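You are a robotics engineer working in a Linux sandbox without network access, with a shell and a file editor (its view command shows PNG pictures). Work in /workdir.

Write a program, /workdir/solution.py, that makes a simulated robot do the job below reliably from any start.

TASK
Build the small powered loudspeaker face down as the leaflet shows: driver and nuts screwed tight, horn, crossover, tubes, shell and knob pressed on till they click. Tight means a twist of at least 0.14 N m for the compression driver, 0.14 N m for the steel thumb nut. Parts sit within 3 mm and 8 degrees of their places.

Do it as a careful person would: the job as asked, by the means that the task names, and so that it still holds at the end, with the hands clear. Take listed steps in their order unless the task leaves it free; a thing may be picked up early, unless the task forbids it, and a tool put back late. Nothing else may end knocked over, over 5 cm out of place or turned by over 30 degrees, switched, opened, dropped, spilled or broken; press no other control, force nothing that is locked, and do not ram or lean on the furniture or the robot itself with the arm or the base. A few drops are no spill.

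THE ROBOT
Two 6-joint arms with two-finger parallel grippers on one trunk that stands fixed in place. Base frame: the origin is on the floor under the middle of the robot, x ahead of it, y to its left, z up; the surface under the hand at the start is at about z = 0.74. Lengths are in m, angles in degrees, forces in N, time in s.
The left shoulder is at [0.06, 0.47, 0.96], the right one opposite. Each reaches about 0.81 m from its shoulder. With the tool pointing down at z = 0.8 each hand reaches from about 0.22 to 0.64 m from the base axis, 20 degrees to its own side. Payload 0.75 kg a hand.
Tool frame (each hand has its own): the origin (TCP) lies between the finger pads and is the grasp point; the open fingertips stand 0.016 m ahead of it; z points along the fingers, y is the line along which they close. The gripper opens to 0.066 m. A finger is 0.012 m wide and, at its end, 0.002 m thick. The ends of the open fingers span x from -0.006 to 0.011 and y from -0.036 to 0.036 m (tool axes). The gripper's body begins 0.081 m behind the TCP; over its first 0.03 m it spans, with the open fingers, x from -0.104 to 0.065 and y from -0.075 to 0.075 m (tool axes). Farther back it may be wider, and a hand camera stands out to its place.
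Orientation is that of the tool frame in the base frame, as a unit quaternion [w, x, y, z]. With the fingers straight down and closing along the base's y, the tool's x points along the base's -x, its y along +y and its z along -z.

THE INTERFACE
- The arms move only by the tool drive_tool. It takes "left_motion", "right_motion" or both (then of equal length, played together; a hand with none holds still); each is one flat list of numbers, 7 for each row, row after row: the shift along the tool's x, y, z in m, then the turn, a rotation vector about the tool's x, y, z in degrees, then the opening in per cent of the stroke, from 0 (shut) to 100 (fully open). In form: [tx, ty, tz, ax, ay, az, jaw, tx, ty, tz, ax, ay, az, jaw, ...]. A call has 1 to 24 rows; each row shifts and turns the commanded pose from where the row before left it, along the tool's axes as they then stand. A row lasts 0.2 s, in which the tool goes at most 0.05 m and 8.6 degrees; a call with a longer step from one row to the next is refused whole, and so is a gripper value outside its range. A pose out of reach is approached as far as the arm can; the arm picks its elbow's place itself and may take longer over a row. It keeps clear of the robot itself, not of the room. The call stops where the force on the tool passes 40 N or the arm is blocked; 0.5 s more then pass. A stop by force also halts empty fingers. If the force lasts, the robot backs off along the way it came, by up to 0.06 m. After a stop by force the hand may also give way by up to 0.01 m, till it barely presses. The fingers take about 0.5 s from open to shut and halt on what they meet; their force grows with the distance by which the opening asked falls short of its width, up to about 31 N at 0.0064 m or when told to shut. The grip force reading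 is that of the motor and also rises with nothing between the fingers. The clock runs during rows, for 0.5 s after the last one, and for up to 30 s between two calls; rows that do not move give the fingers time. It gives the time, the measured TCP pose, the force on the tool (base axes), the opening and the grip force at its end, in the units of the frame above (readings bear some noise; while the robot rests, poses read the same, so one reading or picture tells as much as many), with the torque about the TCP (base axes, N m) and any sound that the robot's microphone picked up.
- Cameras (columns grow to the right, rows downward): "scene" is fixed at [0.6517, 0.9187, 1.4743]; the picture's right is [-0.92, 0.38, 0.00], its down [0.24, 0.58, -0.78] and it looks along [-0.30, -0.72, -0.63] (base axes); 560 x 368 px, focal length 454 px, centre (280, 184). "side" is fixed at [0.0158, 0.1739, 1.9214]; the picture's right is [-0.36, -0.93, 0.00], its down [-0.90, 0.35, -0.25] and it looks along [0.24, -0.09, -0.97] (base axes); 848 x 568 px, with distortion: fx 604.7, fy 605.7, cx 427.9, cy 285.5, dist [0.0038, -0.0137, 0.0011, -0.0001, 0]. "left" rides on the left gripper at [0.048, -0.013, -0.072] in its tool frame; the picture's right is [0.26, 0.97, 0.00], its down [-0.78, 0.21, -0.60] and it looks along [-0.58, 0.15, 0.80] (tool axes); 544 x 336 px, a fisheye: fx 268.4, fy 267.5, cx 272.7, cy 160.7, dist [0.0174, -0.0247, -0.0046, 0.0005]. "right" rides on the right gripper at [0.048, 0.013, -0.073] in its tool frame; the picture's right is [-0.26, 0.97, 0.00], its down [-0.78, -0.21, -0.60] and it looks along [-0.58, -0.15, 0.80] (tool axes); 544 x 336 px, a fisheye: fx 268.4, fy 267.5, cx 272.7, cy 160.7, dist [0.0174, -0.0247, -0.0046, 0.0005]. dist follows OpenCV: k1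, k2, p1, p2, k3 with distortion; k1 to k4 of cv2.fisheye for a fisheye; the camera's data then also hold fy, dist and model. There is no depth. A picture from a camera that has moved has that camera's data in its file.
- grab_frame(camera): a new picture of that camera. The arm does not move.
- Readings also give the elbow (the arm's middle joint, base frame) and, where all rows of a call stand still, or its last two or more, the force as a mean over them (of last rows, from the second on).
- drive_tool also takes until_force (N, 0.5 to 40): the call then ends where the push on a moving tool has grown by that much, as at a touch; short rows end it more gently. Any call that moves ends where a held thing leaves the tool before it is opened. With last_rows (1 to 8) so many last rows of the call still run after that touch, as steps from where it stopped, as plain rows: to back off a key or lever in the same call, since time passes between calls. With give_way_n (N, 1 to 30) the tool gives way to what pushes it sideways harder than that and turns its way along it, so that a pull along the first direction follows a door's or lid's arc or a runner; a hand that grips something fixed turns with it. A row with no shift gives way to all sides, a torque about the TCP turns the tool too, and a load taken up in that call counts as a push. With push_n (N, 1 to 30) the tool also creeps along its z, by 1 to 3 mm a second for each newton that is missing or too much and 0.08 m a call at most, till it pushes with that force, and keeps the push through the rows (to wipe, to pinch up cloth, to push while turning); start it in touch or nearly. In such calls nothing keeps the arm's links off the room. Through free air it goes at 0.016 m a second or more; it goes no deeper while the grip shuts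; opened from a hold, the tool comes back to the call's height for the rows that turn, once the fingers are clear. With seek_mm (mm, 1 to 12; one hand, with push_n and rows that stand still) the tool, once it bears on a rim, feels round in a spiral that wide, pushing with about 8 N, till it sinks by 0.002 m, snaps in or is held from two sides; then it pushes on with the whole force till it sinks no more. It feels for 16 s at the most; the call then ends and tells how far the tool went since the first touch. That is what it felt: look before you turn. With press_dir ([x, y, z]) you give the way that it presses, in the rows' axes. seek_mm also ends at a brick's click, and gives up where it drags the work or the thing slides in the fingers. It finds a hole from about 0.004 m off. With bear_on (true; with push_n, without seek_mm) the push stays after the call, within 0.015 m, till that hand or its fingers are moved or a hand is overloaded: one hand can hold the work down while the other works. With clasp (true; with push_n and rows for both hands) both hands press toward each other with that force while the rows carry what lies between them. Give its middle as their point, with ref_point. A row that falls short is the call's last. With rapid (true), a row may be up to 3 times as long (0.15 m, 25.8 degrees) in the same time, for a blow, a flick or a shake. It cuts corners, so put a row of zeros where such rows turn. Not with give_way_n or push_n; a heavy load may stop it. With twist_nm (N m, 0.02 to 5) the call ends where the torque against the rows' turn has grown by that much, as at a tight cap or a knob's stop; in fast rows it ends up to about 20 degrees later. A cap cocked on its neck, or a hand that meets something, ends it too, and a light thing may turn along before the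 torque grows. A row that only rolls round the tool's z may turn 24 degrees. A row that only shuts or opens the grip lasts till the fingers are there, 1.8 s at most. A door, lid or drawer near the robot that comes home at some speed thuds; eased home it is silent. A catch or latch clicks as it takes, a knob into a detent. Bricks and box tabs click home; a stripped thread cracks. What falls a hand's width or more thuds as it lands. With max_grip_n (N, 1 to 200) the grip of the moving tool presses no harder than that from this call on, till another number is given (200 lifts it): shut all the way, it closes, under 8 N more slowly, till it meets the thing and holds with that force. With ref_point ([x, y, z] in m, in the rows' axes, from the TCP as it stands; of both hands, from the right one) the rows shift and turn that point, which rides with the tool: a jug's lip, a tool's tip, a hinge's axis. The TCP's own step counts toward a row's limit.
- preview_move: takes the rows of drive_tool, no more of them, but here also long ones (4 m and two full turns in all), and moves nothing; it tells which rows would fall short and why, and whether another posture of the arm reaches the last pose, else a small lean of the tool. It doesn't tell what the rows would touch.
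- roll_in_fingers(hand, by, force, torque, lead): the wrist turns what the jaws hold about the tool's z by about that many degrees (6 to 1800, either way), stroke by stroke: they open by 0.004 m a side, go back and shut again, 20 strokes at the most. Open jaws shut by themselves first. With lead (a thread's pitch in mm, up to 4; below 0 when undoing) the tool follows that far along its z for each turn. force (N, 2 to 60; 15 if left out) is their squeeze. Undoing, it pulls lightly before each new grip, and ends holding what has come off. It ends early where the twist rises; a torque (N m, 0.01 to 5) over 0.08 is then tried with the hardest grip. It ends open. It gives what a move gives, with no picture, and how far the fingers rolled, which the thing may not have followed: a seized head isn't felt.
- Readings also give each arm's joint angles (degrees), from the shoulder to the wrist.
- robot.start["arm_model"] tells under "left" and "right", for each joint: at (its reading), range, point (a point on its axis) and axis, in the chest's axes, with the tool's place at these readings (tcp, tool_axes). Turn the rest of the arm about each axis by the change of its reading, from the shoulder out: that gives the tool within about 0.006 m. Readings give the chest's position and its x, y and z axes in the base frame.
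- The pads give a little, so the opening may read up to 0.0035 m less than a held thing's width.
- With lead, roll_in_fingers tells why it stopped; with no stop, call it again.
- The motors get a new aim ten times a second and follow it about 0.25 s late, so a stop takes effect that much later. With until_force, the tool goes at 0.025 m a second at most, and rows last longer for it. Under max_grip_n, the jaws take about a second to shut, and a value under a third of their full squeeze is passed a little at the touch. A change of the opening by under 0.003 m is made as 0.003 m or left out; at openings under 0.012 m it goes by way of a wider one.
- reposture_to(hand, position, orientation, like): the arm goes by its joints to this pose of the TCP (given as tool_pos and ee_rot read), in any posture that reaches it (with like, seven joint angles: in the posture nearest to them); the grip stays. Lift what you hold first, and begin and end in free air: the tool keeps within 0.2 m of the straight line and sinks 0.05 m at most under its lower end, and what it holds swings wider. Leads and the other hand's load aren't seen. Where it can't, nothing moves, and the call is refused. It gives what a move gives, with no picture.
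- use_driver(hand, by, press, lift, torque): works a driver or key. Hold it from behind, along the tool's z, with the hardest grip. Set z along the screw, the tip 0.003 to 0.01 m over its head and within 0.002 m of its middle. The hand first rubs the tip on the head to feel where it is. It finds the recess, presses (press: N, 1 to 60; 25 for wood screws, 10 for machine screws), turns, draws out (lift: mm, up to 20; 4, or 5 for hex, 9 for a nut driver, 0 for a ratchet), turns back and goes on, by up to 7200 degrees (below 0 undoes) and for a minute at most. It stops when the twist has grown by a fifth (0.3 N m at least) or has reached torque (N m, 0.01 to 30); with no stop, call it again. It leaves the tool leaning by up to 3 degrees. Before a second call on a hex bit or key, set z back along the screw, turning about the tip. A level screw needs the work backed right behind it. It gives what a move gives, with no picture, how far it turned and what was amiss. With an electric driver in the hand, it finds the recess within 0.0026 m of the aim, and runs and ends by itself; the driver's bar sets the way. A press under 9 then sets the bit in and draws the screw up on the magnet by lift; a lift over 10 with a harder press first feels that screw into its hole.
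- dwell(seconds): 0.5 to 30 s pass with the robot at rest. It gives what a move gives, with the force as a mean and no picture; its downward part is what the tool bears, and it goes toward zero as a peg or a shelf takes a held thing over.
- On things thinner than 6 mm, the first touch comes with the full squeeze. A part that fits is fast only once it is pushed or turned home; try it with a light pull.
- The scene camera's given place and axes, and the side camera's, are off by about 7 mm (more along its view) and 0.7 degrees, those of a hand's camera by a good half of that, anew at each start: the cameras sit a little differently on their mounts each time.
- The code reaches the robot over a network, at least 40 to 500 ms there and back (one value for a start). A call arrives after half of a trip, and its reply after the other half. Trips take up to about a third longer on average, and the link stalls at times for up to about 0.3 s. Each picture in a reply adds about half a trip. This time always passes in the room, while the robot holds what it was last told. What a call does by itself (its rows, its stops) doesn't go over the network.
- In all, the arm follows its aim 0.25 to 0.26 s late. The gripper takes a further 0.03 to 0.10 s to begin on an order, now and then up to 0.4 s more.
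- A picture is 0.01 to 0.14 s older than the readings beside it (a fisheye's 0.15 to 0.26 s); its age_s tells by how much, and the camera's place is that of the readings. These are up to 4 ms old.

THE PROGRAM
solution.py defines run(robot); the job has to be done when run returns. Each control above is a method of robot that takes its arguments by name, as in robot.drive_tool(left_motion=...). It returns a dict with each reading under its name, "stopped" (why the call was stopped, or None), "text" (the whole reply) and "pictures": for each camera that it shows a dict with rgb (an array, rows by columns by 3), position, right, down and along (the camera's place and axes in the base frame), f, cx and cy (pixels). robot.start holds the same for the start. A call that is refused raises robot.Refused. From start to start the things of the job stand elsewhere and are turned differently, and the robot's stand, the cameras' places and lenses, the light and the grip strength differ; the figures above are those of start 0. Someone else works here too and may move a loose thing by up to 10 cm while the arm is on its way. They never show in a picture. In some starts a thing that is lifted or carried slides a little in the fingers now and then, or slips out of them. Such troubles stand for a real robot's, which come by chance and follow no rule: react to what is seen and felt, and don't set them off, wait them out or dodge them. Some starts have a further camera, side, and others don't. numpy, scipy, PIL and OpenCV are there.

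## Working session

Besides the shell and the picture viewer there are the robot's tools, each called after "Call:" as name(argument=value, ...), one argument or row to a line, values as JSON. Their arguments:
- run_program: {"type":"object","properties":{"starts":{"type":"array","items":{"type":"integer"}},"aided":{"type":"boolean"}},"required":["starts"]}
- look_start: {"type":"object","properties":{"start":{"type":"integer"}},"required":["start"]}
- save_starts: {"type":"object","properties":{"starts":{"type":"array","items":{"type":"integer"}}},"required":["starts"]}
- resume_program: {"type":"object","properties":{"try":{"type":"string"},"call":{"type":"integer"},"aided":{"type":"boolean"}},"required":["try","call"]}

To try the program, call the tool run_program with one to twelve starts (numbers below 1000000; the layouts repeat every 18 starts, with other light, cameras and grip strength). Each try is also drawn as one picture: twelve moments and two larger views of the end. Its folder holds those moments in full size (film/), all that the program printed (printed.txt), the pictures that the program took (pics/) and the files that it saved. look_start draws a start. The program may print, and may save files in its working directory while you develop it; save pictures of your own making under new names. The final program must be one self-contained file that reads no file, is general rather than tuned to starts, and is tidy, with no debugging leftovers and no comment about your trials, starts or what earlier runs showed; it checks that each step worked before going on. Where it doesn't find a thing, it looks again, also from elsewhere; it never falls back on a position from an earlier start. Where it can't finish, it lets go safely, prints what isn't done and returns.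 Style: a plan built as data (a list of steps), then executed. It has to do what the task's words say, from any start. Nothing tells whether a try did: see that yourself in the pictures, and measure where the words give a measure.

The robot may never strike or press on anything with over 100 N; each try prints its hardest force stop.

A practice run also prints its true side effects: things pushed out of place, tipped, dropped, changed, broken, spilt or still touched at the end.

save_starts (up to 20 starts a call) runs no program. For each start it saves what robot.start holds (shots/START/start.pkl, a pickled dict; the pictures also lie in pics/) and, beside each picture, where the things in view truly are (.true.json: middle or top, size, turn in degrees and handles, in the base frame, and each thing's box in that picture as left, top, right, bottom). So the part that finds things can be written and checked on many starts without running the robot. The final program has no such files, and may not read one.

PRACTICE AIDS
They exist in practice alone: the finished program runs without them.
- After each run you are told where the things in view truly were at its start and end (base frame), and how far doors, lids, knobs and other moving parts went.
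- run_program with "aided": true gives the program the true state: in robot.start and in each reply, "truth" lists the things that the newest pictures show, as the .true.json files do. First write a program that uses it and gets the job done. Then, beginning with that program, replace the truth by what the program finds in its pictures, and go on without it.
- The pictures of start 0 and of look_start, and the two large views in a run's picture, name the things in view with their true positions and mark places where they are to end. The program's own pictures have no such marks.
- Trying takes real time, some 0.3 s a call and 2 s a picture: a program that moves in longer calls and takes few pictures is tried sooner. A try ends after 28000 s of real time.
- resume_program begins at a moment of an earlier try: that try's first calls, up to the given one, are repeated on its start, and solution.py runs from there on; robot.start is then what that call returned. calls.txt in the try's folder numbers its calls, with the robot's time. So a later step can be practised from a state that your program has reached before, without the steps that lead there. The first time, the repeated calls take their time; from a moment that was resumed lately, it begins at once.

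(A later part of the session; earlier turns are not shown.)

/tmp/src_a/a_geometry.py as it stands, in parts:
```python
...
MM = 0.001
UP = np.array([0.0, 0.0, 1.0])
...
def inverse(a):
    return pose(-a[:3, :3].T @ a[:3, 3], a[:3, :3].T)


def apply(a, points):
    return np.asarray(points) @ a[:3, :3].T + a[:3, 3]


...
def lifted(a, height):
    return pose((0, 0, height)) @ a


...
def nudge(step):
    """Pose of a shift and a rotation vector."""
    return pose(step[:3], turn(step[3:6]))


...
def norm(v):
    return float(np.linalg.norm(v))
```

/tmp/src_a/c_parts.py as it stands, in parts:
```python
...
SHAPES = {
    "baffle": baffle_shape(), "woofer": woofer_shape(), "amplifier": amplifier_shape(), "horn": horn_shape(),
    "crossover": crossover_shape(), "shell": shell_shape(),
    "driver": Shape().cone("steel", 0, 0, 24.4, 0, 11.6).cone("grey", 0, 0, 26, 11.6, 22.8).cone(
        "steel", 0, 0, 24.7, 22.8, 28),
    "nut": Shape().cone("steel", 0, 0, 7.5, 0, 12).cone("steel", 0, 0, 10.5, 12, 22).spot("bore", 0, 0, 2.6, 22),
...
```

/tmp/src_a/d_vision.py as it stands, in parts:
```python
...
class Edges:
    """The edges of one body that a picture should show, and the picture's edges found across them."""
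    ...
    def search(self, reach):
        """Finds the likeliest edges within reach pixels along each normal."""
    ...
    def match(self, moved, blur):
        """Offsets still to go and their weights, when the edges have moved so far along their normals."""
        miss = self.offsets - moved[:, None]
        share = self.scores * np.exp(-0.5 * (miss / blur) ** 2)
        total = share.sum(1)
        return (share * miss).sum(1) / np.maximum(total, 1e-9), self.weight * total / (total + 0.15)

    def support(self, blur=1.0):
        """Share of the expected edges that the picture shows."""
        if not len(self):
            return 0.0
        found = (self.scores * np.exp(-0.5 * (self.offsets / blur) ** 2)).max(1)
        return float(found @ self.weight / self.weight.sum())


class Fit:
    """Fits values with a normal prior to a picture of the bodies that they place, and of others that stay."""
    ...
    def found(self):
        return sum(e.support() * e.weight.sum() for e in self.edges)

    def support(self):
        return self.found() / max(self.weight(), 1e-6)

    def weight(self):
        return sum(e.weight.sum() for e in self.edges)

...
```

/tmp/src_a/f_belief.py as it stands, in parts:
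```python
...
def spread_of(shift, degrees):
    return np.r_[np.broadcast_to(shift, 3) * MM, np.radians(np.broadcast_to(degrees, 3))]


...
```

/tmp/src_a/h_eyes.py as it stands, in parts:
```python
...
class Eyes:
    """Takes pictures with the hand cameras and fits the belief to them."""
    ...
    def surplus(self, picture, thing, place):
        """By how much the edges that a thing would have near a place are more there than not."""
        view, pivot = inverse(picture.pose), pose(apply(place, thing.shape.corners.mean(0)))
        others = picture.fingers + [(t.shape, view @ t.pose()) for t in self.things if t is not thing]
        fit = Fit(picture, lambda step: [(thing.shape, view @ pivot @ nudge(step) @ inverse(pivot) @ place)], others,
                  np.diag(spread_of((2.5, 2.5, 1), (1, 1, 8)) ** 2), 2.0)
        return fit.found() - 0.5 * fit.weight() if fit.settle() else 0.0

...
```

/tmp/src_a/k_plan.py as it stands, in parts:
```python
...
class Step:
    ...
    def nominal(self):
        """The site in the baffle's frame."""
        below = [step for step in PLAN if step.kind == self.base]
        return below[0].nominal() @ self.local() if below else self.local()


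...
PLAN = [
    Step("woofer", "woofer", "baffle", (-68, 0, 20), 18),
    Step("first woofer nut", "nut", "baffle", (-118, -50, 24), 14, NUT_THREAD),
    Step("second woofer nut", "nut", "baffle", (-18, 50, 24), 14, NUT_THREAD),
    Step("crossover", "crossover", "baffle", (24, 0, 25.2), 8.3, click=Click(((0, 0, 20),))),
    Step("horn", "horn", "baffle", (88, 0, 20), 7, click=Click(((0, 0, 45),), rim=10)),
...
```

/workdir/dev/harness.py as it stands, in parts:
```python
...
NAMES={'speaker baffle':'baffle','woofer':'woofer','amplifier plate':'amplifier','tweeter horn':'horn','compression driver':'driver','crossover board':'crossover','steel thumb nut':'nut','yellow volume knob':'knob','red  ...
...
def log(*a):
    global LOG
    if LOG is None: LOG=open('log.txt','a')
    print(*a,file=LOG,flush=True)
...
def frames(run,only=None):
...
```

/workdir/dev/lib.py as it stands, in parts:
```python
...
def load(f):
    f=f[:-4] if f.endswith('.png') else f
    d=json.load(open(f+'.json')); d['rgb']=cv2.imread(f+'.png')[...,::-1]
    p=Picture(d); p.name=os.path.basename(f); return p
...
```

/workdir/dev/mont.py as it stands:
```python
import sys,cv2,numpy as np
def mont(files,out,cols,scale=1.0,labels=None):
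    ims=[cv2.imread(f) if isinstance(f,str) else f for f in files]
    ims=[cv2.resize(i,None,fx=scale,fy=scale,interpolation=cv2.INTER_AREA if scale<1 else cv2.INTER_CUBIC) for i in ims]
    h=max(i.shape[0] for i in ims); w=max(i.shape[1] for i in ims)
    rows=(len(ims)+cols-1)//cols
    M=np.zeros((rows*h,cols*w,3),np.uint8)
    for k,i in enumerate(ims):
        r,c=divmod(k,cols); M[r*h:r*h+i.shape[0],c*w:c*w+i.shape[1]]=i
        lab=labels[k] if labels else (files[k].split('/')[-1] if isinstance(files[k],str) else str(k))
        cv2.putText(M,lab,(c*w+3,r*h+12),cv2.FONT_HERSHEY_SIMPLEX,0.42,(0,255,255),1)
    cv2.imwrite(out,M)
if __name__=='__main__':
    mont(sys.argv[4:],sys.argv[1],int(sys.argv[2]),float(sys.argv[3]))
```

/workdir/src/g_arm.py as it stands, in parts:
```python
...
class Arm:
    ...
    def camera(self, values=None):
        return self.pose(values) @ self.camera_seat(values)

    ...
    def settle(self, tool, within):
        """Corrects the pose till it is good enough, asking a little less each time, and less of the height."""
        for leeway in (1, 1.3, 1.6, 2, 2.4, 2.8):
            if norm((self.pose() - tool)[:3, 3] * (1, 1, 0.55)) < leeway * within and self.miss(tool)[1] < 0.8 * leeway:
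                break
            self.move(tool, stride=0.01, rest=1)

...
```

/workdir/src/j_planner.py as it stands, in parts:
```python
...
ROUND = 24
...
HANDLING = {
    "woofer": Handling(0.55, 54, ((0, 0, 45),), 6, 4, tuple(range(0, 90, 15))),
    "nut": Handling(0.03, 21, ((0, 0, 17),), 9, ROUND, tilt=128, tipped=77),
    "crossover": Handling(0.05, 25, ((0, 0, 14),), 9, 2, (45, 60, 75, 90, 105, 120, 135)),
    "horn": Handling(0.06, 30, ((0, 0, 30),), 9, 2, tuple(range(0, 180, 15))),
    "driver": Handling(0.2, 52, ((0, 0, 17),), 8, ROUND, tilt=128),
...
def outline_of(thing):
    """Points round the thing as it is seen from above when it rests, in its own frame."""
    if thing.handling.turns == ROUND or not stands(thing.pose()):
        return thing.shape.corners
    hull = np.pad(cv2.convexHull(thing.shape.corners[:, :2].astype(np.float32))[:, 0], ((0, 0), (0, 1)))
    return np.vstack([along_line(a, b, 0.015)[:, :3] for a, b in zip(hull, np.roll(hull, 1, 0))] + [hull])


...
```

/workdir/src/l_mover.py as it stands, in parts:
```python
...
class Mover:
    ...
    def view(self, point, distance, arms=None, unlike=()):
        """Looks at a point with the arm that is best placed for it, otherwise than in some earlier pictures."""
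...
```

```bash
cd /workdir && cat > dev/os1.py <<'E'
from harness import *
class T:
    def __init__(s,k,P): s.shape=SHAPES[k]; s.P=P; s.kind=k
    def pose(s): return s.P
rng=np.random.default_rng(0); R={}
for run in sys.argv[1:]:
    for F in frames(run):
        th=F.things
        if any(h for _,_,h,_ in th) or F.opening<.05: continue
        b=[P for k,P,*_ in th if k=='baffle']
        if not b: continue
        n=sum(p for *_,p in th)
        for i,st in enumerate(PLAN):
            if HANDLING[st.kind].turns!=ROUND or n not in (i,i+1,i+2) or n>8 and i<8: continue
            site=b[0]@st.nominal(); d=norm(site[:3,3]-F.camera[:3,3])
            if not .12<d<.28: continue
            there=[j for j,(k,P,_,p) in enumerate(th) if k==st.kind and norm(P[:3,3]-site[:3,3])<.012]
            e=Eyes.__new__(Eyes); e.things=[T(k,P) for j,(k,P,*_) in enumerate(th) if j not in there]; F.picture.fingers=F.fingers
            place=lifted(site,(th[there[0]][1][2,3]-site[2,3]) if there else .005)@pose((*rng.normal(0,.001,2),0))
            w=Edges(F.picture,SHAPES[st.kind],inverse(F.camera)@place,F.fingers+[(t.shape,inverse(F.camera)@t.P) for t in e.things],8).weight.sum()
            if w<12: continue
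            s=e.surplus(F.picture,T(st.kind,place),place); R.setdefault((st.name,bool(there)),[]).append((round(s),round(d*100)))
for k in sorted(R): print(k,' '.join(f'{s}@{d}' for s,d in sorted(R[k])[::max(1,len(R[k])//22)]),'max',max(R[k]))
E
cd dev && time python3 os1.py 031_start136 031_start137 031_start139 031_start142 031_start143 031_start145
```

```text
('compression driver', False) -43@25 -43@26 -19@24 -8@24 max (-8, 24)
('compression driver', True) 16@27 22@21 26@28 29@18 29@26 30@17 30@18 31@18 31@27 32@26 35@15 37@27 38@26 40@22 41@17 42@23 44@16 45@18 46@22 47@15 49@16 50@18 54@16 56@16 60@18 69@14 80@13 81@14 85@14 max (85, 14)
('first plate nut', False) -47@15 -37@16 -24@17 -24@22 -21@17 -21@17 -16@23 -15@17 max (-15, 17)
('first plate nut', True) -6@22 3@23 12@22 16@22 20@21 max (20, 21)
('first port tube', False) -84@23 -76@21 -67@13 -64@13 -58@13 -55@13 -48@13 -48@21 -47@13 -44@22 -39@21 -28@21 11@24 17@22 28@24 29@24 68@22 68@22 max (68, 22)
('first port tube', True) 28@26 36@23 36@27 40@26 40@26 42@19 44@27 45@19 45@21 48@19 max (48, 19)
('first woofer nut', False) -35@18 -19@18 -14@19 -12@19 -6@18 max (-6, 18)
('first woofer nut', True) 14@24 max (14, 24)
('second plate nut', False) -21@26 -9@23 -6@16 max (-6, 16)
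('second plate nut', True) 7@24 8@16 max (8, 16)
('second port tube', False) -70@24 -42@24 3@24 4@25 10@22 10@22 23@28 28@26 37@24 39@27 41@25 43@24 46@24 60@22 60@22 max (60, 22)
('second port tube', True) 35@20 39@20 49@19 50@20 max (50, 20)
('second woofer nut', True) 11@18 11@22 12@23 17@21 max (17, 21)
('volume knob', False) -11@26 max (-11, 26)
real	0m16.470s
user	0m14.297s
sys	0m1.983s
```

```bash
cd /workdir && sed -n '/^class Fit/,$p' src/d_vision.py; n=$(grep -n "amplifier does not go in" runs/031_start142/log.txt | head -1 | cut -d: -f1); sed -n "$((n-135)),$((n))p" runs/031_start142/log.txt | grep -E "look|entered|carry|seat" | cut -c1-170 | head -40
```

```text
class Fit:
    """Fits values with a normal prior to a picture of the bodies that they place, and of others that stay."""

    def __init__(self, picture, bodies_of, others, cov, spacing=4.0):
        self.picture, self.bodies_of, self.others, self.spacing = picture, bodies_of, others, spacing
        self.root, self.x = np.linalg.cholesky(cov), np.zeros(len(cov))
        base = [inverse(p) for p in self.places(self.x)]
        self.trust = np.ones(len(base))
        self.chain = np.array([[small_step(b @ p) for b, p in zip(base, self.places(1e-3 * axis))]
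                               for axis in np.eye(len(cov))]) / 1e-3

    def places(self, x):
        return [place for _, place in self.bodies_of(self.root @ x)]

    def expected(self, spacing):
        bodies = self.bodies_of(self.root @ self.x)
        return [Edges(self.picture, *body, [*bodies[:i], *bodies[i + 1:], *self.others], spacing)
                for i, body in enumerate(bodies)]

    def slopes(self, edges):
        return [e.jacobian @ self.chain[:, i].T for i, e in enumerate(edges)]

    def shift(self, edges, shifts):
        """Starts afresh from the likeliest values that move each body's edges by its shift in pixels."""
        information, pull = np.eye(len(self.x)), np.zeros(len(self.x))
        for e, slope, shift in zip(edges, self.slopes(edges), shifts):
            information += slope.T @ slope / max(len(e), 1)
            pull += slope.T @ (e.normal @ shift) / max(len(e), 1)
        self.x = np.linalg.solve(information, pull)

    def settle(self):
        """Refines the values, first by a coarse search if they are vague; false if too little is in view."""
        edges = self.expected(2 * self.spacing)
        slope = np.vstack(self.slopes(edges))
        if sum(e.weight.sum() for e in edges) < 3:
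            return False
        doubt = np.sqrt(np.square(slope).sum(1).mean())
        if doubt > 3:
            results = []
            for shift, _ in best_shifts([e for e in edges if len(e)], int(min(3.5 * doubt, 45)), 2 + (doubt > 6), 2):
                self.shift(edges, [shift] * len(edges))
                results.append((self.refine((int(min(doubt + 3, 12)), 5, 3)).support(), self.x, self.edges))
            _, self.x, self.edges = max(results, key=lambda result: result[0])
        else:
            self.refine((7, 3) if doubt > 1.2 else (4,))
        self.trust[:] = [np.clip(5 * e.support() - 0.75, 0, 1) for e in self.edges]
        self.refine((2,))
        return True

    def found(self):
        return sum(e.support() * e.weight.sum() for e in self.edges)

    def support(self):
        return self.found() / max(self.weight(), 1e-6)

    def weight(self):
        return sum(e.weight.sum() for e in self.edges)

    def refine(self, reaches):
        for reach in reaches:
            self.edges = [e.search(reach) for e in self.expected(self.spacing * (1.5 if reach > 5 else 1))]
            slopes, step = self.slopes(self.edges), np.zeros(len(self.x))
            for blur in np.geomspace(max(0.6 * reach, 0.8), max(0.2 * reach, 0.6), 8):
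                information, pull = np.eye(len(step)), -(self.x + step)
                for e, slope, trust in zip(self.edges, slopes, self.trust):
                    miss, weight = e.match(slope @ step, blur)
                    weight = trust * weight / (1.5 * max(blur, 1.0)) ** 2 / (1 + e.weight.sum() / 120)
                    information += slope.T @ (slope * weight[:, None])
                    pull += slope.T @ (weight * miss)
                step += np.linalg.solve(information, pull)
            self.x = self.x + step
        for e, slope in zip(self.edges, slopes):
            e.offsets = e.offsets - (slope @ step)[:, None]
        self.values, self.cov = self.root @ self.x, self.root @ np.linalg.inv(information) @ self.root.T
        return self


def small_step(a):
    return np.r_[a[:3, 3], (a[2, 1] - a[1, 2]) / 2, (a[0, 2] - a[2, 0]) / 2, (a[1, 0] - a[0, 1]) / 2]


def best_shifts(edges, reach, stride=2, count=3):
    """Shifts in pixels, best first, that lay the expected edges on those of the picture, with their scores."""
    picture = edges[0].picture
    blurred = cv2.GaussianBlur(picture.rgb.astype(np.float32), (0, 0), 0.6 * stride)
    gradient = [cv2.Sobel(blurred, cv2.CV_32F, *order, ksize=1) * 0.5 * picture.usable[..., None]
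                for order in ((1, 0), (0, 1))]
    steps = np.arange(-(reach // stride), reach // stride + 1) * stride
    shifts = np.stack(np.meshgrid(steps, steps), -1)
    total = np.zeros(shifts.shape[:2])
    for e in edges:
        where = e.pixels[:, None, None] + shifts
        slope = sum(picture.sample(g, where) * e.normal[:, k, None, None, None].astype(np.float32)
                    for k, g in enumerate(gradient))
        score, _ = e.rate(0.7 * slope, picture.sample(blurred.mean(-1), where))
        total += np.tensordot(e.weight, score, 1)
    total /= max(sum(e.weight.sum() for e in edges), 1e-6)
    peaks = np.argwhere(total >= cv2.dilate(total, np.ones((3, 3))))
    peaks = sorted(peaks, key=lambda p: -total[p[0], p[1]])[:count]
    return [(shifts[r, c].astype(float), float(total[r, c])) for r, c in peaks]


  #751 look left 0.2s shel:0.77/495[1,2,1,-1d tilt 0/1]
seat left rear shell (0.0,-0.0,20.0) yaw 0.0 tilt 0.0
  #754 look left 0.6s shel:0.83/511[-0,-2,1,-0d tilt 1/1] baff:0.44/140[-0,-0,-0,0d] woof:0.85/68[-0,-0,-1,-0d] cros:0.78/95[0,-0,0,0d] driv:0.41/8[0,-0,-0] nut:0.83/29[-
  #756 look left 0.5s shel:0.85/510[-1,-2,2,0d tilt 0/1] baff:0.43/131[0,-0,-0,0d] woof:0.86/71[-0,-0,-1,-0d] cros:0.80/96[0,-0,0,0d] driv:0.56/10[0,-0,-0] nut:0.82/29[0,
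  #758 look left 0.4s shel:0.85/509[0,-2,2,0d tilt 0/0] baff:0.40/123[0,-0,-0,0d] woof:0.84/83[0,-0,-1,-0d] cros:0.78/98[0,-0,0,0d] driv:0.59/16[0,0,-0] nut:0.80/29[0,-1,
  #760 look left 0.4s shel:0.86/512[0,-2,1,0d tilt 1/1] baff:0.50/131[0,-0,-0,0d] woof:0.89/66[0,-0,-1,-0d] cros:0.77/94[0,-0,0,0d] driv:0.48/8[0,-0,-0] nut:0.77/29[0,-1,
  #762 look left 0.4s shel:0.83/514[0,-2,1,0d tilt 1/0] baff:0.28/101[0,-0,-0,0d] woof:0.82/94[0,-1,-1,-0d] cros:0.77/103[0,-0,0,0d] driv:0.62/22[0,-0,-0] nut:0.81/29[0,-
  #764 look left 0.5s shel:0.85/509[1,-1,1,0d tilt 0/0] baff:0.45/131[0,-0,-0,0d] woof:0.87/72[0,-0,-1,-0d] cros:0.80/98[0,-0,0,0d] driv:0.59/10[0,-0,-0] nut:0.83/29[0,-1
  #766 look left 0.4s shel:0.74/509[0,-1,1,0d tilt 0/0] baff:0.42/111[0,-0,-0,0d] woof:0.88/87[0,-1,-1,-0d] cros:0.81/99[0,-0,0,0d] driv:0.55/21[1,-0,-0] nut:0.81/29[0,-1
  #769 look left 0.7s shel:0.82/385[-0,-1,-0,0d tilt 0/0] baff:0.58/175[-1,0,-0,0d] woof:0.78/123[-1,0,-1,-0d] cros:0.75/96[-1,0,0,1d] driv:0.71/25[-1,1,-0] nut:0.76/38[-
  entered? [ 0.2  0.6  1.8  0.1  0.4 -0. ]
  #776 look left 0.9s baff:0.56/168[-1,0,-0,0d] shel:0.83/437[-0,-0,-0,0d] woof:0.80/92[-1,-0,-1,-0d] cros:0.73/145[-1,0,0,1d] horn:0.58/15[-1,-0,0,-0d] driv:0.83/40[-1,0
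  #778 look left 0.3s baff:0.49/146[-0,0,-0,0d] shel:0.80/306[0,-1,-0,0d] woof:0.74/105[-0,-0,-1,-0d] cros:0.69/111[-0,0,0,0d] horn:0.66/33[-1,0,0,-0d] driv:0.65/46[-1,0,
  #789 look left 0.4s baff:0.46/124[-0,0,-0,1d] shel:0.69/259[0,-1,0,0d] woof:0.71/101[-1,-0,-1,-0d] cros:0.72/105[-0,0,0,1d] horn:0.67/32[0,-0,0,-0d] driv:0.68/31[0,0,-0
carry Leg(right amplifier tilt 32 from (579.4,-367.2,740.2) yaw 19.2 tilt 0.2 to (401.8,47.0,842.0) yaw -89.5 tilt 0.1 cost 8.2 last=True)
  #792 look right 0.0s ampl:0.75/190[0,-2,1,0d]
  #794 look right 0.0s ampl:0.77/289[0,-2,1,0d]
  #799 look right 0.1s ampl:0.76/357[-1,-2,1,-0d tilt 0/1]
seat right amplifier plate (0.0,0.0,82.0) yaw 0.0 tilt 0.0
  #803 look right 0.8s ampl:0.57/328[3,6,9,-0d tilt 1/1] shel:0.86/187[-0,-0,-0,0d]
  #805 look right 0.8s ampl:0.48/328[3,6,9,0d tilt 0/1] shel:0.88/231[-0,-0,-0,0d]
  #807 look right 0.7s ampl:0.49/327[3,7,9,0d tilt 1/1] shel:0.85/211[0,0,-0,0d]
  #809 look right 0.6s ampl:0.49/328[4,6,9,-0d tilt 0/2] shel:0.87/217[0,0,-0,0d]
  #811 look right 0.6s ampl:0.49/328[4,6,9,0d tilt 0/2] shel:0.86/219[0,0,-0,0d]
  #814 look right 0.9s ampl:0.49/327[4,7,9,-0d tilt 2/0] shel:0.86/215[0,1,-0,0d]
  entered? [-1.5  2.1 25.3  2.1  1.1  0.3]
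  #817 look right 0.7s ampl:0.47/327[4,6,9,0d tilt 0/2] shel:0.86/215[0,0,-0,0d]
  #819 look right 0.9s ampl:0.48/327[3,6,9,-0d tilt 0/2] shel:0.86/220[0,0,-0,0d]
  #821 look right 0.7s ampl:0.48/326[3,6,9,-0d tilt 1/1] shel:0.85/213[0,0,-0,0d]
  #823 look right 0.7s ampl:0.45/326[3,6,9,-0d tilt 1/2] shel:0.87/225[0,0,-0,0d]
  #825 look right 0.7s ampl:0.47/326[3,6,9,0d tilt 0/2] shel:0.88/223[0,1,-0,0d]
  #828 look right 0.9s ampl:0.48/328[4,7,9,0d tilt 2/0] shel:0.88/225[0,-0,-0,0d]
  entered? [-1.1  2.6 24.8  2.1  0.8  0.3]
  #831 look right 0.9s ampl:0.49/329[3,6,8,0d tilt 1/2] shel:0.86/223[0,-0,-0,0d]
  #833 look right 0.7s ampl:0.45/328[3,6,8,0d tilt 0/1] shel:0.88/224[0,-0,-0,0d] knob:0.89/6[-1,-0,0]
  #835 look right 0.7s ampl:0.46/328[3,6,8,-0d tilt 0/1] shel:0.88/224[0,-0,-0,0d] knob:0.91/6[-1,-0,0]
  #837 look right 0.7s ampl:0.48/330[3,6,8,-0d tilt 1/2] shel:0.88/225[0,-0,-0,0d] knob:0.90/6[-1,-0,0]
  #839 look right 0.7s ampl:0.48/330[3,6,9,0d tilt 0/2] shel:0.89/224[0,-0,-0,0d] knob:0.90/7[-1,-0,0]
  #842 look right 0.9s ampl:0.48/333[3,7,8,0d tilt 1/0] shel:0.88/287[1,-0,-0,0d] knob:0.79/8[-1,-0,0]
  entered? [ 0.1  0.6 24.7  1.3  0.6 -0. ]
```

```bash
cd /workdir && ls runs | cut -d_ -f1 | uniq -c | tr '\n' ' '; cat > dev/hs1.py <<'E'
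from harness import *
for run in sorted(os.path.basename(r) for p in sys.argv[1:] for r in glob.glob('/workdir/runs/'+p+'*')):
    L={int(m.group(1)):l for l in open(f'/workdir/runs/{run}/log.txt') for m in [re.match(r'  #(\d+) look',l)] if m}
    out=[]
    for f in sorted(glob.glob(f'/workdir/runs/{run}/fit/*.pkl')):
        n=int(f[-8:-4])
        if n not in L: continue
        d=pickle.load(open(f,'rb')); h=[(k,P) for k,P,held,_ in d[4] if held]
        if not h or h[0][0]=='baffle': continue
        k,P=h[0]; c=[u for u in d[5] if NAMES.get(u['name'])==k]
        if not c: continue
        S=SHAPES[k]; mid=apply(P,(S.corners.min(0)+S.corners.max(0))/2); e=min(((mid-u['centre'])*1e3 for u in c),key=norm)
        m=re.search(k[:4]+r':([\d.]+)/',L[n]); s=float(m.group(1)) if m else -1
        if norm(e)>5 or s<.55: out.append(f"{n}{k[:3]} {s:.2f} e{norm(e):.0f}")
    print(run,len(out),' | '.join(out[:14]))
E
cd dev && time python3 hs1.py 030 031
```

```text
      1 002       1 003       1 004       1 005       1 006       4 007       2 008       1 009       2 010       1 011       1 012       2 013       3 014       4 015       1 016      12 017      12 018       6 021      10 022      10 023      12 024       8 025       8 026       8 030      10 031       8 032 030_start128 34 76hor 0.80 e5 | 78hor 0.81 e6 | 98tub 0.75 e12 | 749tub 0.76 e13 | 753tub 0.56 e5 | 757tub 0.59 e5 | 819tub 0.81 e7 | 833tub 0.84 e7 | 837tub 0.74 e5 | 839tub 0.68 e5 | 841tub 0.58 e5 | 844tub 0.52 e5 | 863she 0.79 e10 | 866she 0.77 e6
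030_start129 46 77tub 0.72 e7 | 104woo 0.77 e5 | 107woo 0.79 e5 | 109woo 0.81 e5 | 111woo 0.81 e5 | 117woo 0.79 e6 | 121woo 0.80 e5 | 123woo 0.80 e5 | 142nut 0.66 e5 | 144nut 0.84 e5 | 155nut 0.85 e5 | 251nut 0.80 e5 | 253nut 0.82 e5 | 255nut 0.79 e5
030_start130 1 536cro 0.52 e3
030_start131 0 
030_start132 2 364nut 0.54 e5 | 748she 0.79 e5
030_start133 6 180nut 0.78 e5 | 522cro 0.50 e2 | 689tub 0.54 e2 | 730tub 0.53 e4 | 790tub 0.50 e5 | 1215nut 0.52 e2
030_start134 59 76nut 0.67 e5 | 101woo 0.78 e5 | 104woo 0.85 e5 | 106woo 0.86 e5 | 111woo 0.82 e6 | 114woo 0.85 e6 | 120woo 0.85 e5 | 124woo 0.86 e5 | 128woo 0.85 e5 | 149nut 0.78 e6 | 247nut 0.75 e6 | 249nut 0.71 e5 | 251nut 0.72 e5 | 255nut 0.72 e6
030_start135 2 126tub 0.77 e5 | 765tub 0.49 e4
031_start136 8 112nut 0.70 e5 | 127kno 0.76 e6 | 183nut 0.69 e5 | 426nut 0.66 e5 | 879nut 0.70 e5 | 912she 0.71 e8 | 982nut 0.66 e5 | 1311kno 0.82 e5
031_start137 11 355cro 0.44 e2 | 357cro 0.45 e1 | 359cro 0.44 e1 | 361cro 0.41 e2 | 363cro 0.43 e1 | 365cro 0.42 e1 | 367cro 0.44 e1 | 370cro 0.45 e2 | 717tub 0.54 e1 | 721tub 0.54 e2 | 724tub 0.54 e1
031_start138 6 473hor 0.52 e4 | 475hor 0.49 e3 | 480hor 0.49 e3 | 670tub 0.42 e5 | 787tub 0.46 e4 | 1105kno 0.51 e4
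031_start139 114 74woo 0.85 e11 | 76woo 0.85 e10 | 89hor 0.81 e11 | 92hor 0.81 e11 | 105nut 0.77 e11 | 107nut 0.78 e11 | 156woo 0.86 e10 | 159woo 0.84 e11 | 161woo 0.83 e11 | 163woo 0.84 e10 | 165woo 0.83 e11 | 167woo 0.81 e10 | 169woo 0.84 e11 | 171woo 0.83 e11
031_start140 24 78tub 0.78 e5 | 95tub 0.83 e6 | 114nut 0.82 e8 | 185kno 0.75 e5 | 210woo 0.85 e5 | 242nut 0.88 e8 | 356nut 0.86 e5 | 358nut 0.85 e5 | 493hor 0.48 e4 | 513dri 0.75 e5 | 595tub 0.68 e5 | 600tub 0.77 e5 | 602tub 0.76 e5 | 634tub 0.69 e5
031_start141 76 74tub 0.85 e6 | 76tub 0.77 e6 | 91nut 0.70 e6 | 94nut 0.83 e5 | 126nut 0.88 e5 | 130nut 0.69 e6 | 186woo 0.78 e5 | 188woo 0.78 e5 | 190woo 0.72 e5 | 192woo 0.78 e5 | 197woo 0.76 e5 | 213nut 0.67 e5 | 215nut 0.84 e6 | 217nut 0.86 e5
031_start142 25 803amp 0.57 e11 | 805amp 0.48 e11 | 807amp 0.49 e12 | 809amp 0.49 e12 | 811amp 0.49 e11 | 814amp 0.49 e12 | 817amp 0.47 e12 | 819amp 0.48 e11 | 821amp 0.48 e11 | 823amp 0.45 e11 | 825amp 0.47 e11 | 828amp 0.48 e12 | 831amp 0.49 e11 | 833amp 0.45 e11
031_start143 18 77hor 0.81 e6 | 110nut 0.68 e6 | 126nut 0.72 e6 | 159nut 0.75 e6 | 184woo 0.84 e5 | 210nut 0.78 e7 | 475nut 0.76 e6 | 622hor 0.81 e5 | 747tub 0.51 e4 | 812tub 0.69 e6 | 827tub 0.45 e5 | 898she 0.80 e9 | 943amp 0.81 e6 | 972nut 0.71 e7
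031_start144 7 91hor 0.82 e7 | 169nut 0.76 e5 | 545cro 0.47 e4 | 687tub 0.64 e5 | 693tub 0.73 e5 | 763she 0.82 e6 | 802amp 0.83 e5
031_start145 2 140woo 0.80 e5 | 745tub 0.42 e4
real	0m2.980s
user	0m0.945s
sys	0m1.511s
```

```bash
cd /workdir && cat > dev/hs2.py <<'E'
from harness import *
rng=np.random.default_rng(1)
def fit_from(F,k,P,spread):
    tool=F.tool; view=inverse(F.camera); loc=inverse(tool)@P; pad=pose((.0025,0,HANDLING[k].depth*MM))
    others=F.fingers+[(SHAPES[kk],view@PP) for kk,PP,h,_ in F.things if not h]
    place=lambda s:tool@pad@nudge(s)@inverse(pad)@loc
    f=Fit(F.picture,lambda s:[(SHAPES[k],view@place(s))],others,np.diag(spread**2))
    if not f.settle(): return 0,0,P
    return f.support(),f.found(),place(f.values)
R={}
for run in sys.argv[1:]:
    ns=[int(f[-8:-4]) for f in sorted(glob.glob(f'/workdir/runs/{run}/fit/*.pkl')) if any(h and k!='baffle' for k,_,h,_ in pickle.load(open(f,'rb'))[4])]
    for F in frames(run,set(ns[::4])):
        k,P=[(k,P) for k,P,h,_ in F.things if h][0]
        s0,f0,P0=fit_from(F,k,P,spread_of(.7,1))
        mid=SHAPES[k].corners.mean(0); dist=lambda A,B:norm(apply(A,mid)-apply(B,mid))*1e3
        def old(Q):
            a=fit_from(F,k,Q,spread_of((.7,.2,.7),(.4,1,.4)))
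            if a[0]<.5:
                b=fit_from(F,k,Q,spread_of(4,8))
                if b[0]>max(.33,a[0])+.1 and b[1]>1.25*a[1]: return b
            return a
        def new(Q):
            a=fit_from(F,k,Q,spread_of((.7,.2,.7),(.4,1,.4)))
            if a[0]<.6:
                c=[fit_from(F,k,Q,spread_of(4,8))] if a[0]<.5 else []
                c+=[fit_from(F,k,Q if not d else pose(F.tool[:3,2]*d*MM)@Q,spread_of((3,.5,3),(1,4,1))) for d in (5,11)]
                b=max(c,key=lambda b:b[0])
                if b[0]>max(.33,a[0])+.1 and b[1]>1.15*a[1]: return b
            return a
        if s0<.6: b=new(P); print(run,F.n,k,f'low {s0:.2f} -> {b[0]:.2f} moved {dist(b[2],P):.1f}',flush=True); continue
        for d in (3,6,11):
            Q=lifted(P,d*MM); R.setdefault((k,d),[]).append((dist(old(Q)[2],P0),dist(new(Q)[2],P0)))
for k in sorted(R): a=np.array(R[k]); print(k,len(a),'off>2.5mm old %d new %d'%((a[:,0]>2.5).sum(),(a[:,1]>2.5).sum()),np.median(a,0).round(1))
E
cd dev && time python3 hs2.py 031_start142 031_start137 031_start138 031_start143
```

```text
031_start142 638 tube low 0.56 -> 0.55 moved 0.8
031_start142 809 amplifier low 0.49 -> 0.49 moved 0.0
031_start142 819 amplifier low 0.49 -> 0.49 moved 0.0
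031_start142 828 amplifier low 0.48 -> 0.48 moved 0.1
031_start142 837 amplifier low 0.49 -> 0.49 moved 0.0
031_start142 847 amplifier low 0.48 -> 0.47 moved 0.1
031_start142 857 amplifier low 0.48 -> 0.48 moved 0.0
031_start137 359 crossover low 0.44 -> 0.44 moved 0.0
031_start137 367 crossover low 0.45 -> 0.44 moved 0.0
031_start137 575 tube low 0.57 -> 0.58 moved 0.1
031_start137 724 tube low 0.54 -> 0.54 moved 0.0
031_start138 109 tube low 0.49 -> 0.49 moved 0.1
031_start138 480 horn low 0.49 -> 0.49 moved 0.0
031_start138 505 driver low 0.57 -> 0.56 moved 0.1
031_start138 655 tube low 0.54 -> 0.54 moved 0.1
031_start138 772 tube low 0.53 -> 0.53 moved 0.0
031_start143 743 tube low 0.49 -> 0.49 moved 0.1
031_start143 754 tube low 0.57 -> 0.57 moved 0.1
031_start143 1023 nut low 0.48 -> 0.47 moved 0.1
('amplifier', 3) 9 off>2.5mm old 0 new 0 [0.2 0.2]
('amplifier', 6) 9 off>2.5mm old 6 new 0 [4. 0.]
('amplifier', 11) 9 off>2.5mm old 9 new 0 [10.7  0. ]
('crossover', 3) 7 off>2.5mm old 0 new 0 [0.9 0.9]
('crossover', 6) 7 off>2.5mm old 0 new 0 [0.1 0.1]
('crossover', 11) 7 off>2.5mm old 0 new 0 [0.2 0. ]
('driver', 3) 3 off>2.5mm old 0 new 0 [0.6 0.6]
('driver', 6) 3 off>2.5mm old 0 new 0 [0.  0.1]
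('driver', 11) 3 off>2.5mm old 2 new 0 [4.9 0.1]
('horn', 3) 8 off>2.5mm old 0 new 0 [0.6 0.6]
('horn', 6) 8 off>2.5mm old 0 new 0 [0.1 0.1]
('horn', 11) 8 off>2.5mm old 5 new 0 [9.5 0. ]
('knob', 3) 8 off>2.5mm old 0 new 0 [1.2 1.2]
('knob', 6) 8 off>2.5mm old 0 new 0 [0.1 0.2]
('knob', 11) 8 off>2.5mm old 2 new 0 [0.3 0.2]
('nut', 3) 31 off>2.5mm old 1 new 0 [1.4 1.4]
('nut', 6) 31 off>2.5mm old 1 new 0 [0.3 0.1]
('nut', 11) 31 off>2.5mm old 3 new 0 [0.6 0.1]
('shell', 3) 6 off>2.5mm old 0 new 0 [0.4 0.4]
('shell', 6) 6 off>2.5mm old 4 new 1 [2.6 0.1]
('shell', 11) 6 off>2.5mm old 3 new 1 [2.  0.1]
('tube', 3) 18 off>2.5mm old 0 new 0 [0.8 0.7]
('tube', 6) 18 off>2.5mm old 2 new 0 [0.3 0.1]
('tube', 11) 18 off>2.5mm old 5 new 0 [1.2 0.2]
('woofer', 3) 11 off>2.5mm old 0 new 0 [0.4 0.4]
('woofer', 6) 11 off>2.5mm old 0 new 0 [0. 0.]
('woofer', 11) 11 off>2.5mm old 7 new 0 [10.9  0. ]
real	1m58.563s
user	1m58.623s
sys	0m1.016s
```

```bash
cd /workdir/dev && cat > hs3.py <<'E'
src=open('hs2.py').read().split('R={}')[0]; exec(src)
A,B=list(frames('031_start142',{799,803}))
k,P=[(k,P) for k,P,h,_ in A.things if h][0]; Q=B.tool@inverse(A.tool)@P
mid=(SHAPES[k].corners.min(0)+SHAPES[k].corners.max(0))/2
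u=[u for u in B.truth if 'ampl' in u['name']][0]; print('true shift in tool frame',B.tool[:3,:3].T@(u['centre']-apply(Q,mid))*1e3,'world',(u['centre']-apply(Q,mid))*1e3,u['tilt'])
for name,D in(('z',B.tool[:3,2]),('down',-UP)):
  for d in (0,3,5,8,11,14):
    s,f,R=fit_from(B,k,pose(D*d*MM)@Q,spread_of((3,.5,3),(1,4,1))); print(name,d,round(s,2),round(f),((apply(R,mid)-u['centre'])*1e3).round(1))
E
python3 hs3.py; python3 mont.py /tmp/a.png 2 1.3 ../runs/031_start142/fit/0799_right.jpg ../runs/031_start142/fit/0803_right.jpg
```

```text
true shift in tool frame [-4.427 -0.615  7.698] world [ 0.264  0.609 -8.877] 1
z 0 0.48 166 [2.8 0.2 9.5]
z 3 0.86 242 [-0.4 -0.5  0.9]
z 5 0.86 242 [-0.4 -0.5  0.9]
z 8 0.86 242 [-0.4 -0.5  0.9]
z 11 0.86 242 [-0.4 -0.5  0.8]
z 14 0.86 242 [-0.4 -0.5  0.8]
down 0 0.48 166 [2.8 0.2 9.5]
down 3 0.86 242 [-0.4 -0.5  0.9]
down 5 0.86 242 [-0.4 -0.5  0.9]
down 8 0.86 242 [-0.4 -0.5  0.8]
down 11 0.86 242 [-0.4 -0.5  0.8]
down 14 0.86 242 [-0.4 -0.5  0.8]
```

View /tmp/a.png

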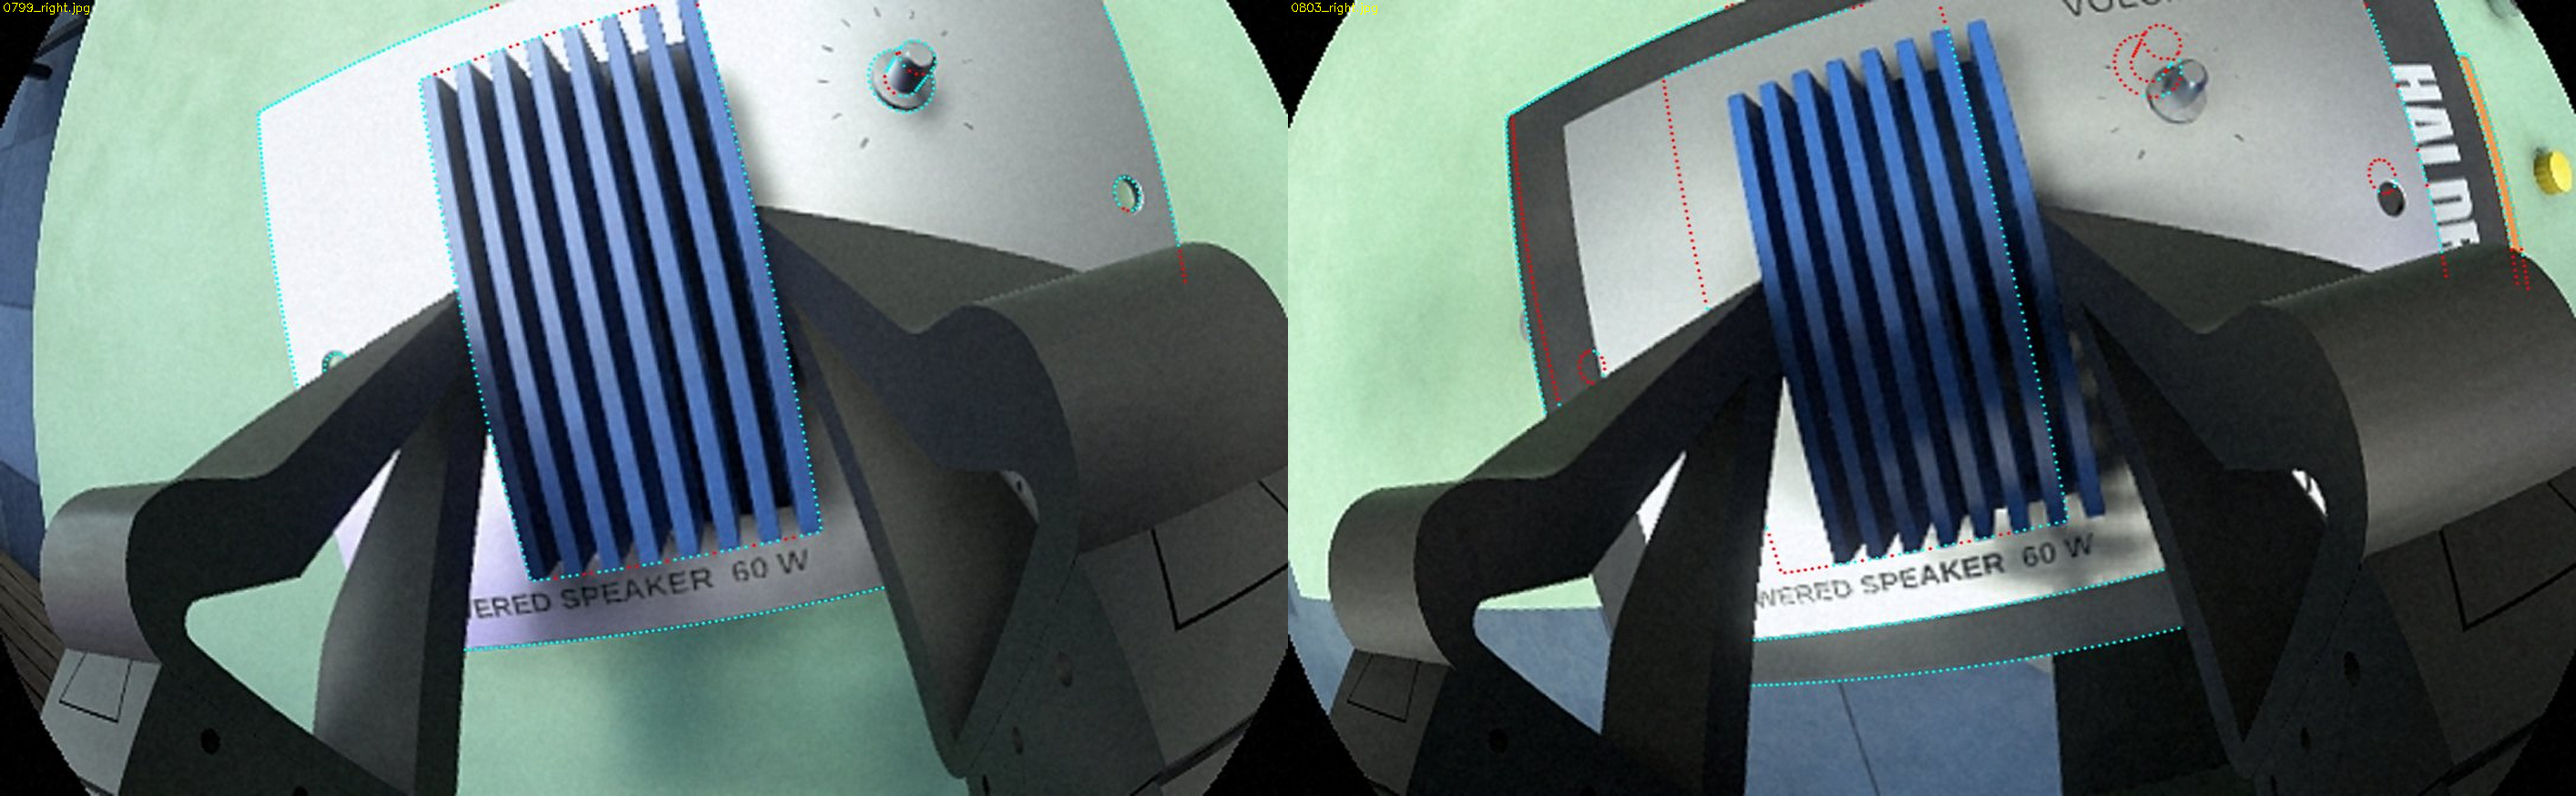

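```bash
cd /workdir/dev && cat > en1.py <<'E'
from harness import *
R={}
for f in sorted(g for p in sys.argv[1:] for g in glob.glob(f'/workdir/runs/{p}*/log.txt')):
    st=None
    for l in open(f):
        if l.startswith('seat '): st=[s for s in PLAN if s.name in l][0]
        if l.startswith('  entered?') and HANDLING[st.kind].turns!=ROUND:
            v=np.array(l.split('[')[1].split(']')[0].split(),float); T=nudge(np.r_[v[:3]*MM,np.radians(v[3:])])
            class X: pass
            t=X(); t.handling=HANDLING[st.kind]; t.shape=SHAPES[st.kind]; t.pose=lambda:T
            p=outline_of(t)*.7; a=(apply(T,p)-p)*1e3
            R.setdefault((st.kind,st.rise-3),[]).append((round(a[:,2].mean(),1),round(a[:,2].max(),1),f.split('/')[-2][-3:]))
for k in R: print(k,' '.join(f'{a}/{b}'+(f'({r})' if a<k[1]<b else '') for a,b,r in sorted(R[k])))
E
python3 en1.py 024 030 031
```

```text
('woofer', 15) 3.9/4.3 4.2/4.6 4.5/5.3 4.9/5.1 5.0/5.0 5.0/5.4 5.0/5.4 5.1/5.3 5.1/5.3 5.1/5.3 5.1/5.5 5.1/5.6 5.1/5.6 5.1/5.8 5.1/6.1 5.2/5.3 5.2/5.3 5.2/5.3 5.2/5.4 5.2/5.4 5.2/5.5 5.2/5.5 5.2/5.6 5.2/5.6 5.2/5.7 5.2/5.9 5.3/5.6 5.3/5.7 5.3/5.7 5.3/5.7 5.3/6.2 5.4/5.7 5.4/5.8 5.4/5.8 5.4/6.1 5.5/5.7 5.5/6.0 5.5/6.1 5.6/5.9 5.6/5.9 5.6/6.0 5.6/6.0 5.6/6.2 5.7/5.8 5.7/5.9 5.7/6.0 5.7/6.1 5.7/9.4 5.8/6.1 5.8/6.3 5.8/9.2 5.9/6.0 5.9/6.4 6.0/9.9 6.0/10.3 6.1/6.3 6.1/6.3 6.2/6.3 6.2/6.4 6.2/6.5 6.2/6.6 6.2/6.9 6.3/6.5 6.3/6.6 6.3/10.7 6.4/6.5 6.4/10.0 6.5/6.8 6.6/7.3 6.7/7.1 6.9/7.1 6.9/7.3 6.9/9.2 7.1/7.2 7.1/16.8(136) 7.2/7.3 7.5/7.6 8.2/8.8 8.3/8.4 8.4/8.9 8.5/8.6 9.0/9.2 9.6/9.7 9.7/9.9 9.8/10.2 10.0/10.2 10.5/10.6 10.6/11.0 10.9/11.0 11.7/16.8(106) 14.6/17.5(138) 17.0/19.2 18.0/18.1
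('crossover', 5.300000000000001) 0.7/0.9 0.7/1.0 0.9/0.9 0.9/1.1 0.9/1.1 0.9/1.1 0.9/1.2 1.0/1.3 1.1/1.1 1.1/1.2 1.1/1.3 1.1/1.4 1.2/1.4 1.2/1.5 1.2/1.5 1.2/1.6 1.3/1.3 1.3/1.5 1.3/1.6 1.4/1.7 1.5/1.6 1.5/1.7 1.5/1.8 1.6/1.7 1.6/1.7 1.7/1.8 1.7/2.0 1.8/1.9 1.8/1.9 1.8/2.0 4.3/7.4(137) 7.9/8.1 8.3/8.6
('horn', 4) 1.6/1.6 1.6/1.7 1.8/1.9 1.9/2.0 1.9/2.0 1.9/2.1 1.9/2.1 1.9/2.1 1.9/2.1 1.9/2.1 1.9/2.2 2.0/2.0 2.0/2.1 2.0/2.2 2.0/2.2 2.0/4.2(140) 2.1/2.1 2.1/2.1 2.1/2.2 2.1/2.2 2.1/2.2 2.1/2.3 2.1/2.3 2.1/2.3 2.1/2.4 2.2/2.4 2.3/2.7 2.4/2.5 2.4/2.5 2.8/2.8
('shell', 5) -0.6/2.4 -0.4/2.6 1.4/1.7 1.6/2.1 1.7/2.1 1.7/2.6 1.8/2.3 1.8/2.4 1.8/2.6 1.9/2.3 1.9/2.3 2.0/2.5 2.0/2.5 2.0/2.8 2.0/2.8 2.0/2.9 2.1/2.7 2.1/3.2 2.2/2.6 2.2/2.8 2.3/2.5 2.4/2.6 2.4/2.7 2.4/3.5 2.5/3.1 2.8/3.0 3.3/3.9 3.3/5.0 3.6/5.7(135) 3.7/5.7(129) 7.6/8.4 10.6/11.6 16.4/23.0
('amplifier', 14) 1.2/1.5 2.5/3.1 2.7/3.4 3.2/3.8 3.4/4.4 3.5/4.2 3.8/4.1 3.9/4.2 4.0/4.3 4.2/5.1 4.4/5.1 4.4/5.3 4.6/5.1 4.7/5.0 4.7/5.3 4.9/5.8 5.2/5.3 5.2/6.0 5.3/5.8 5.4/5.8 5.5/6.0 5.6/5.8 5.6/5.9 6.0/6.6 6.8/6.9 7.8/8.1 8.7/9.1 9.2/9.5 12.1/12.4 13.3/13.7 16.8/17.6 24.6/26.0 24.7/26.3 24.8/27.2 25.3/28.0
```

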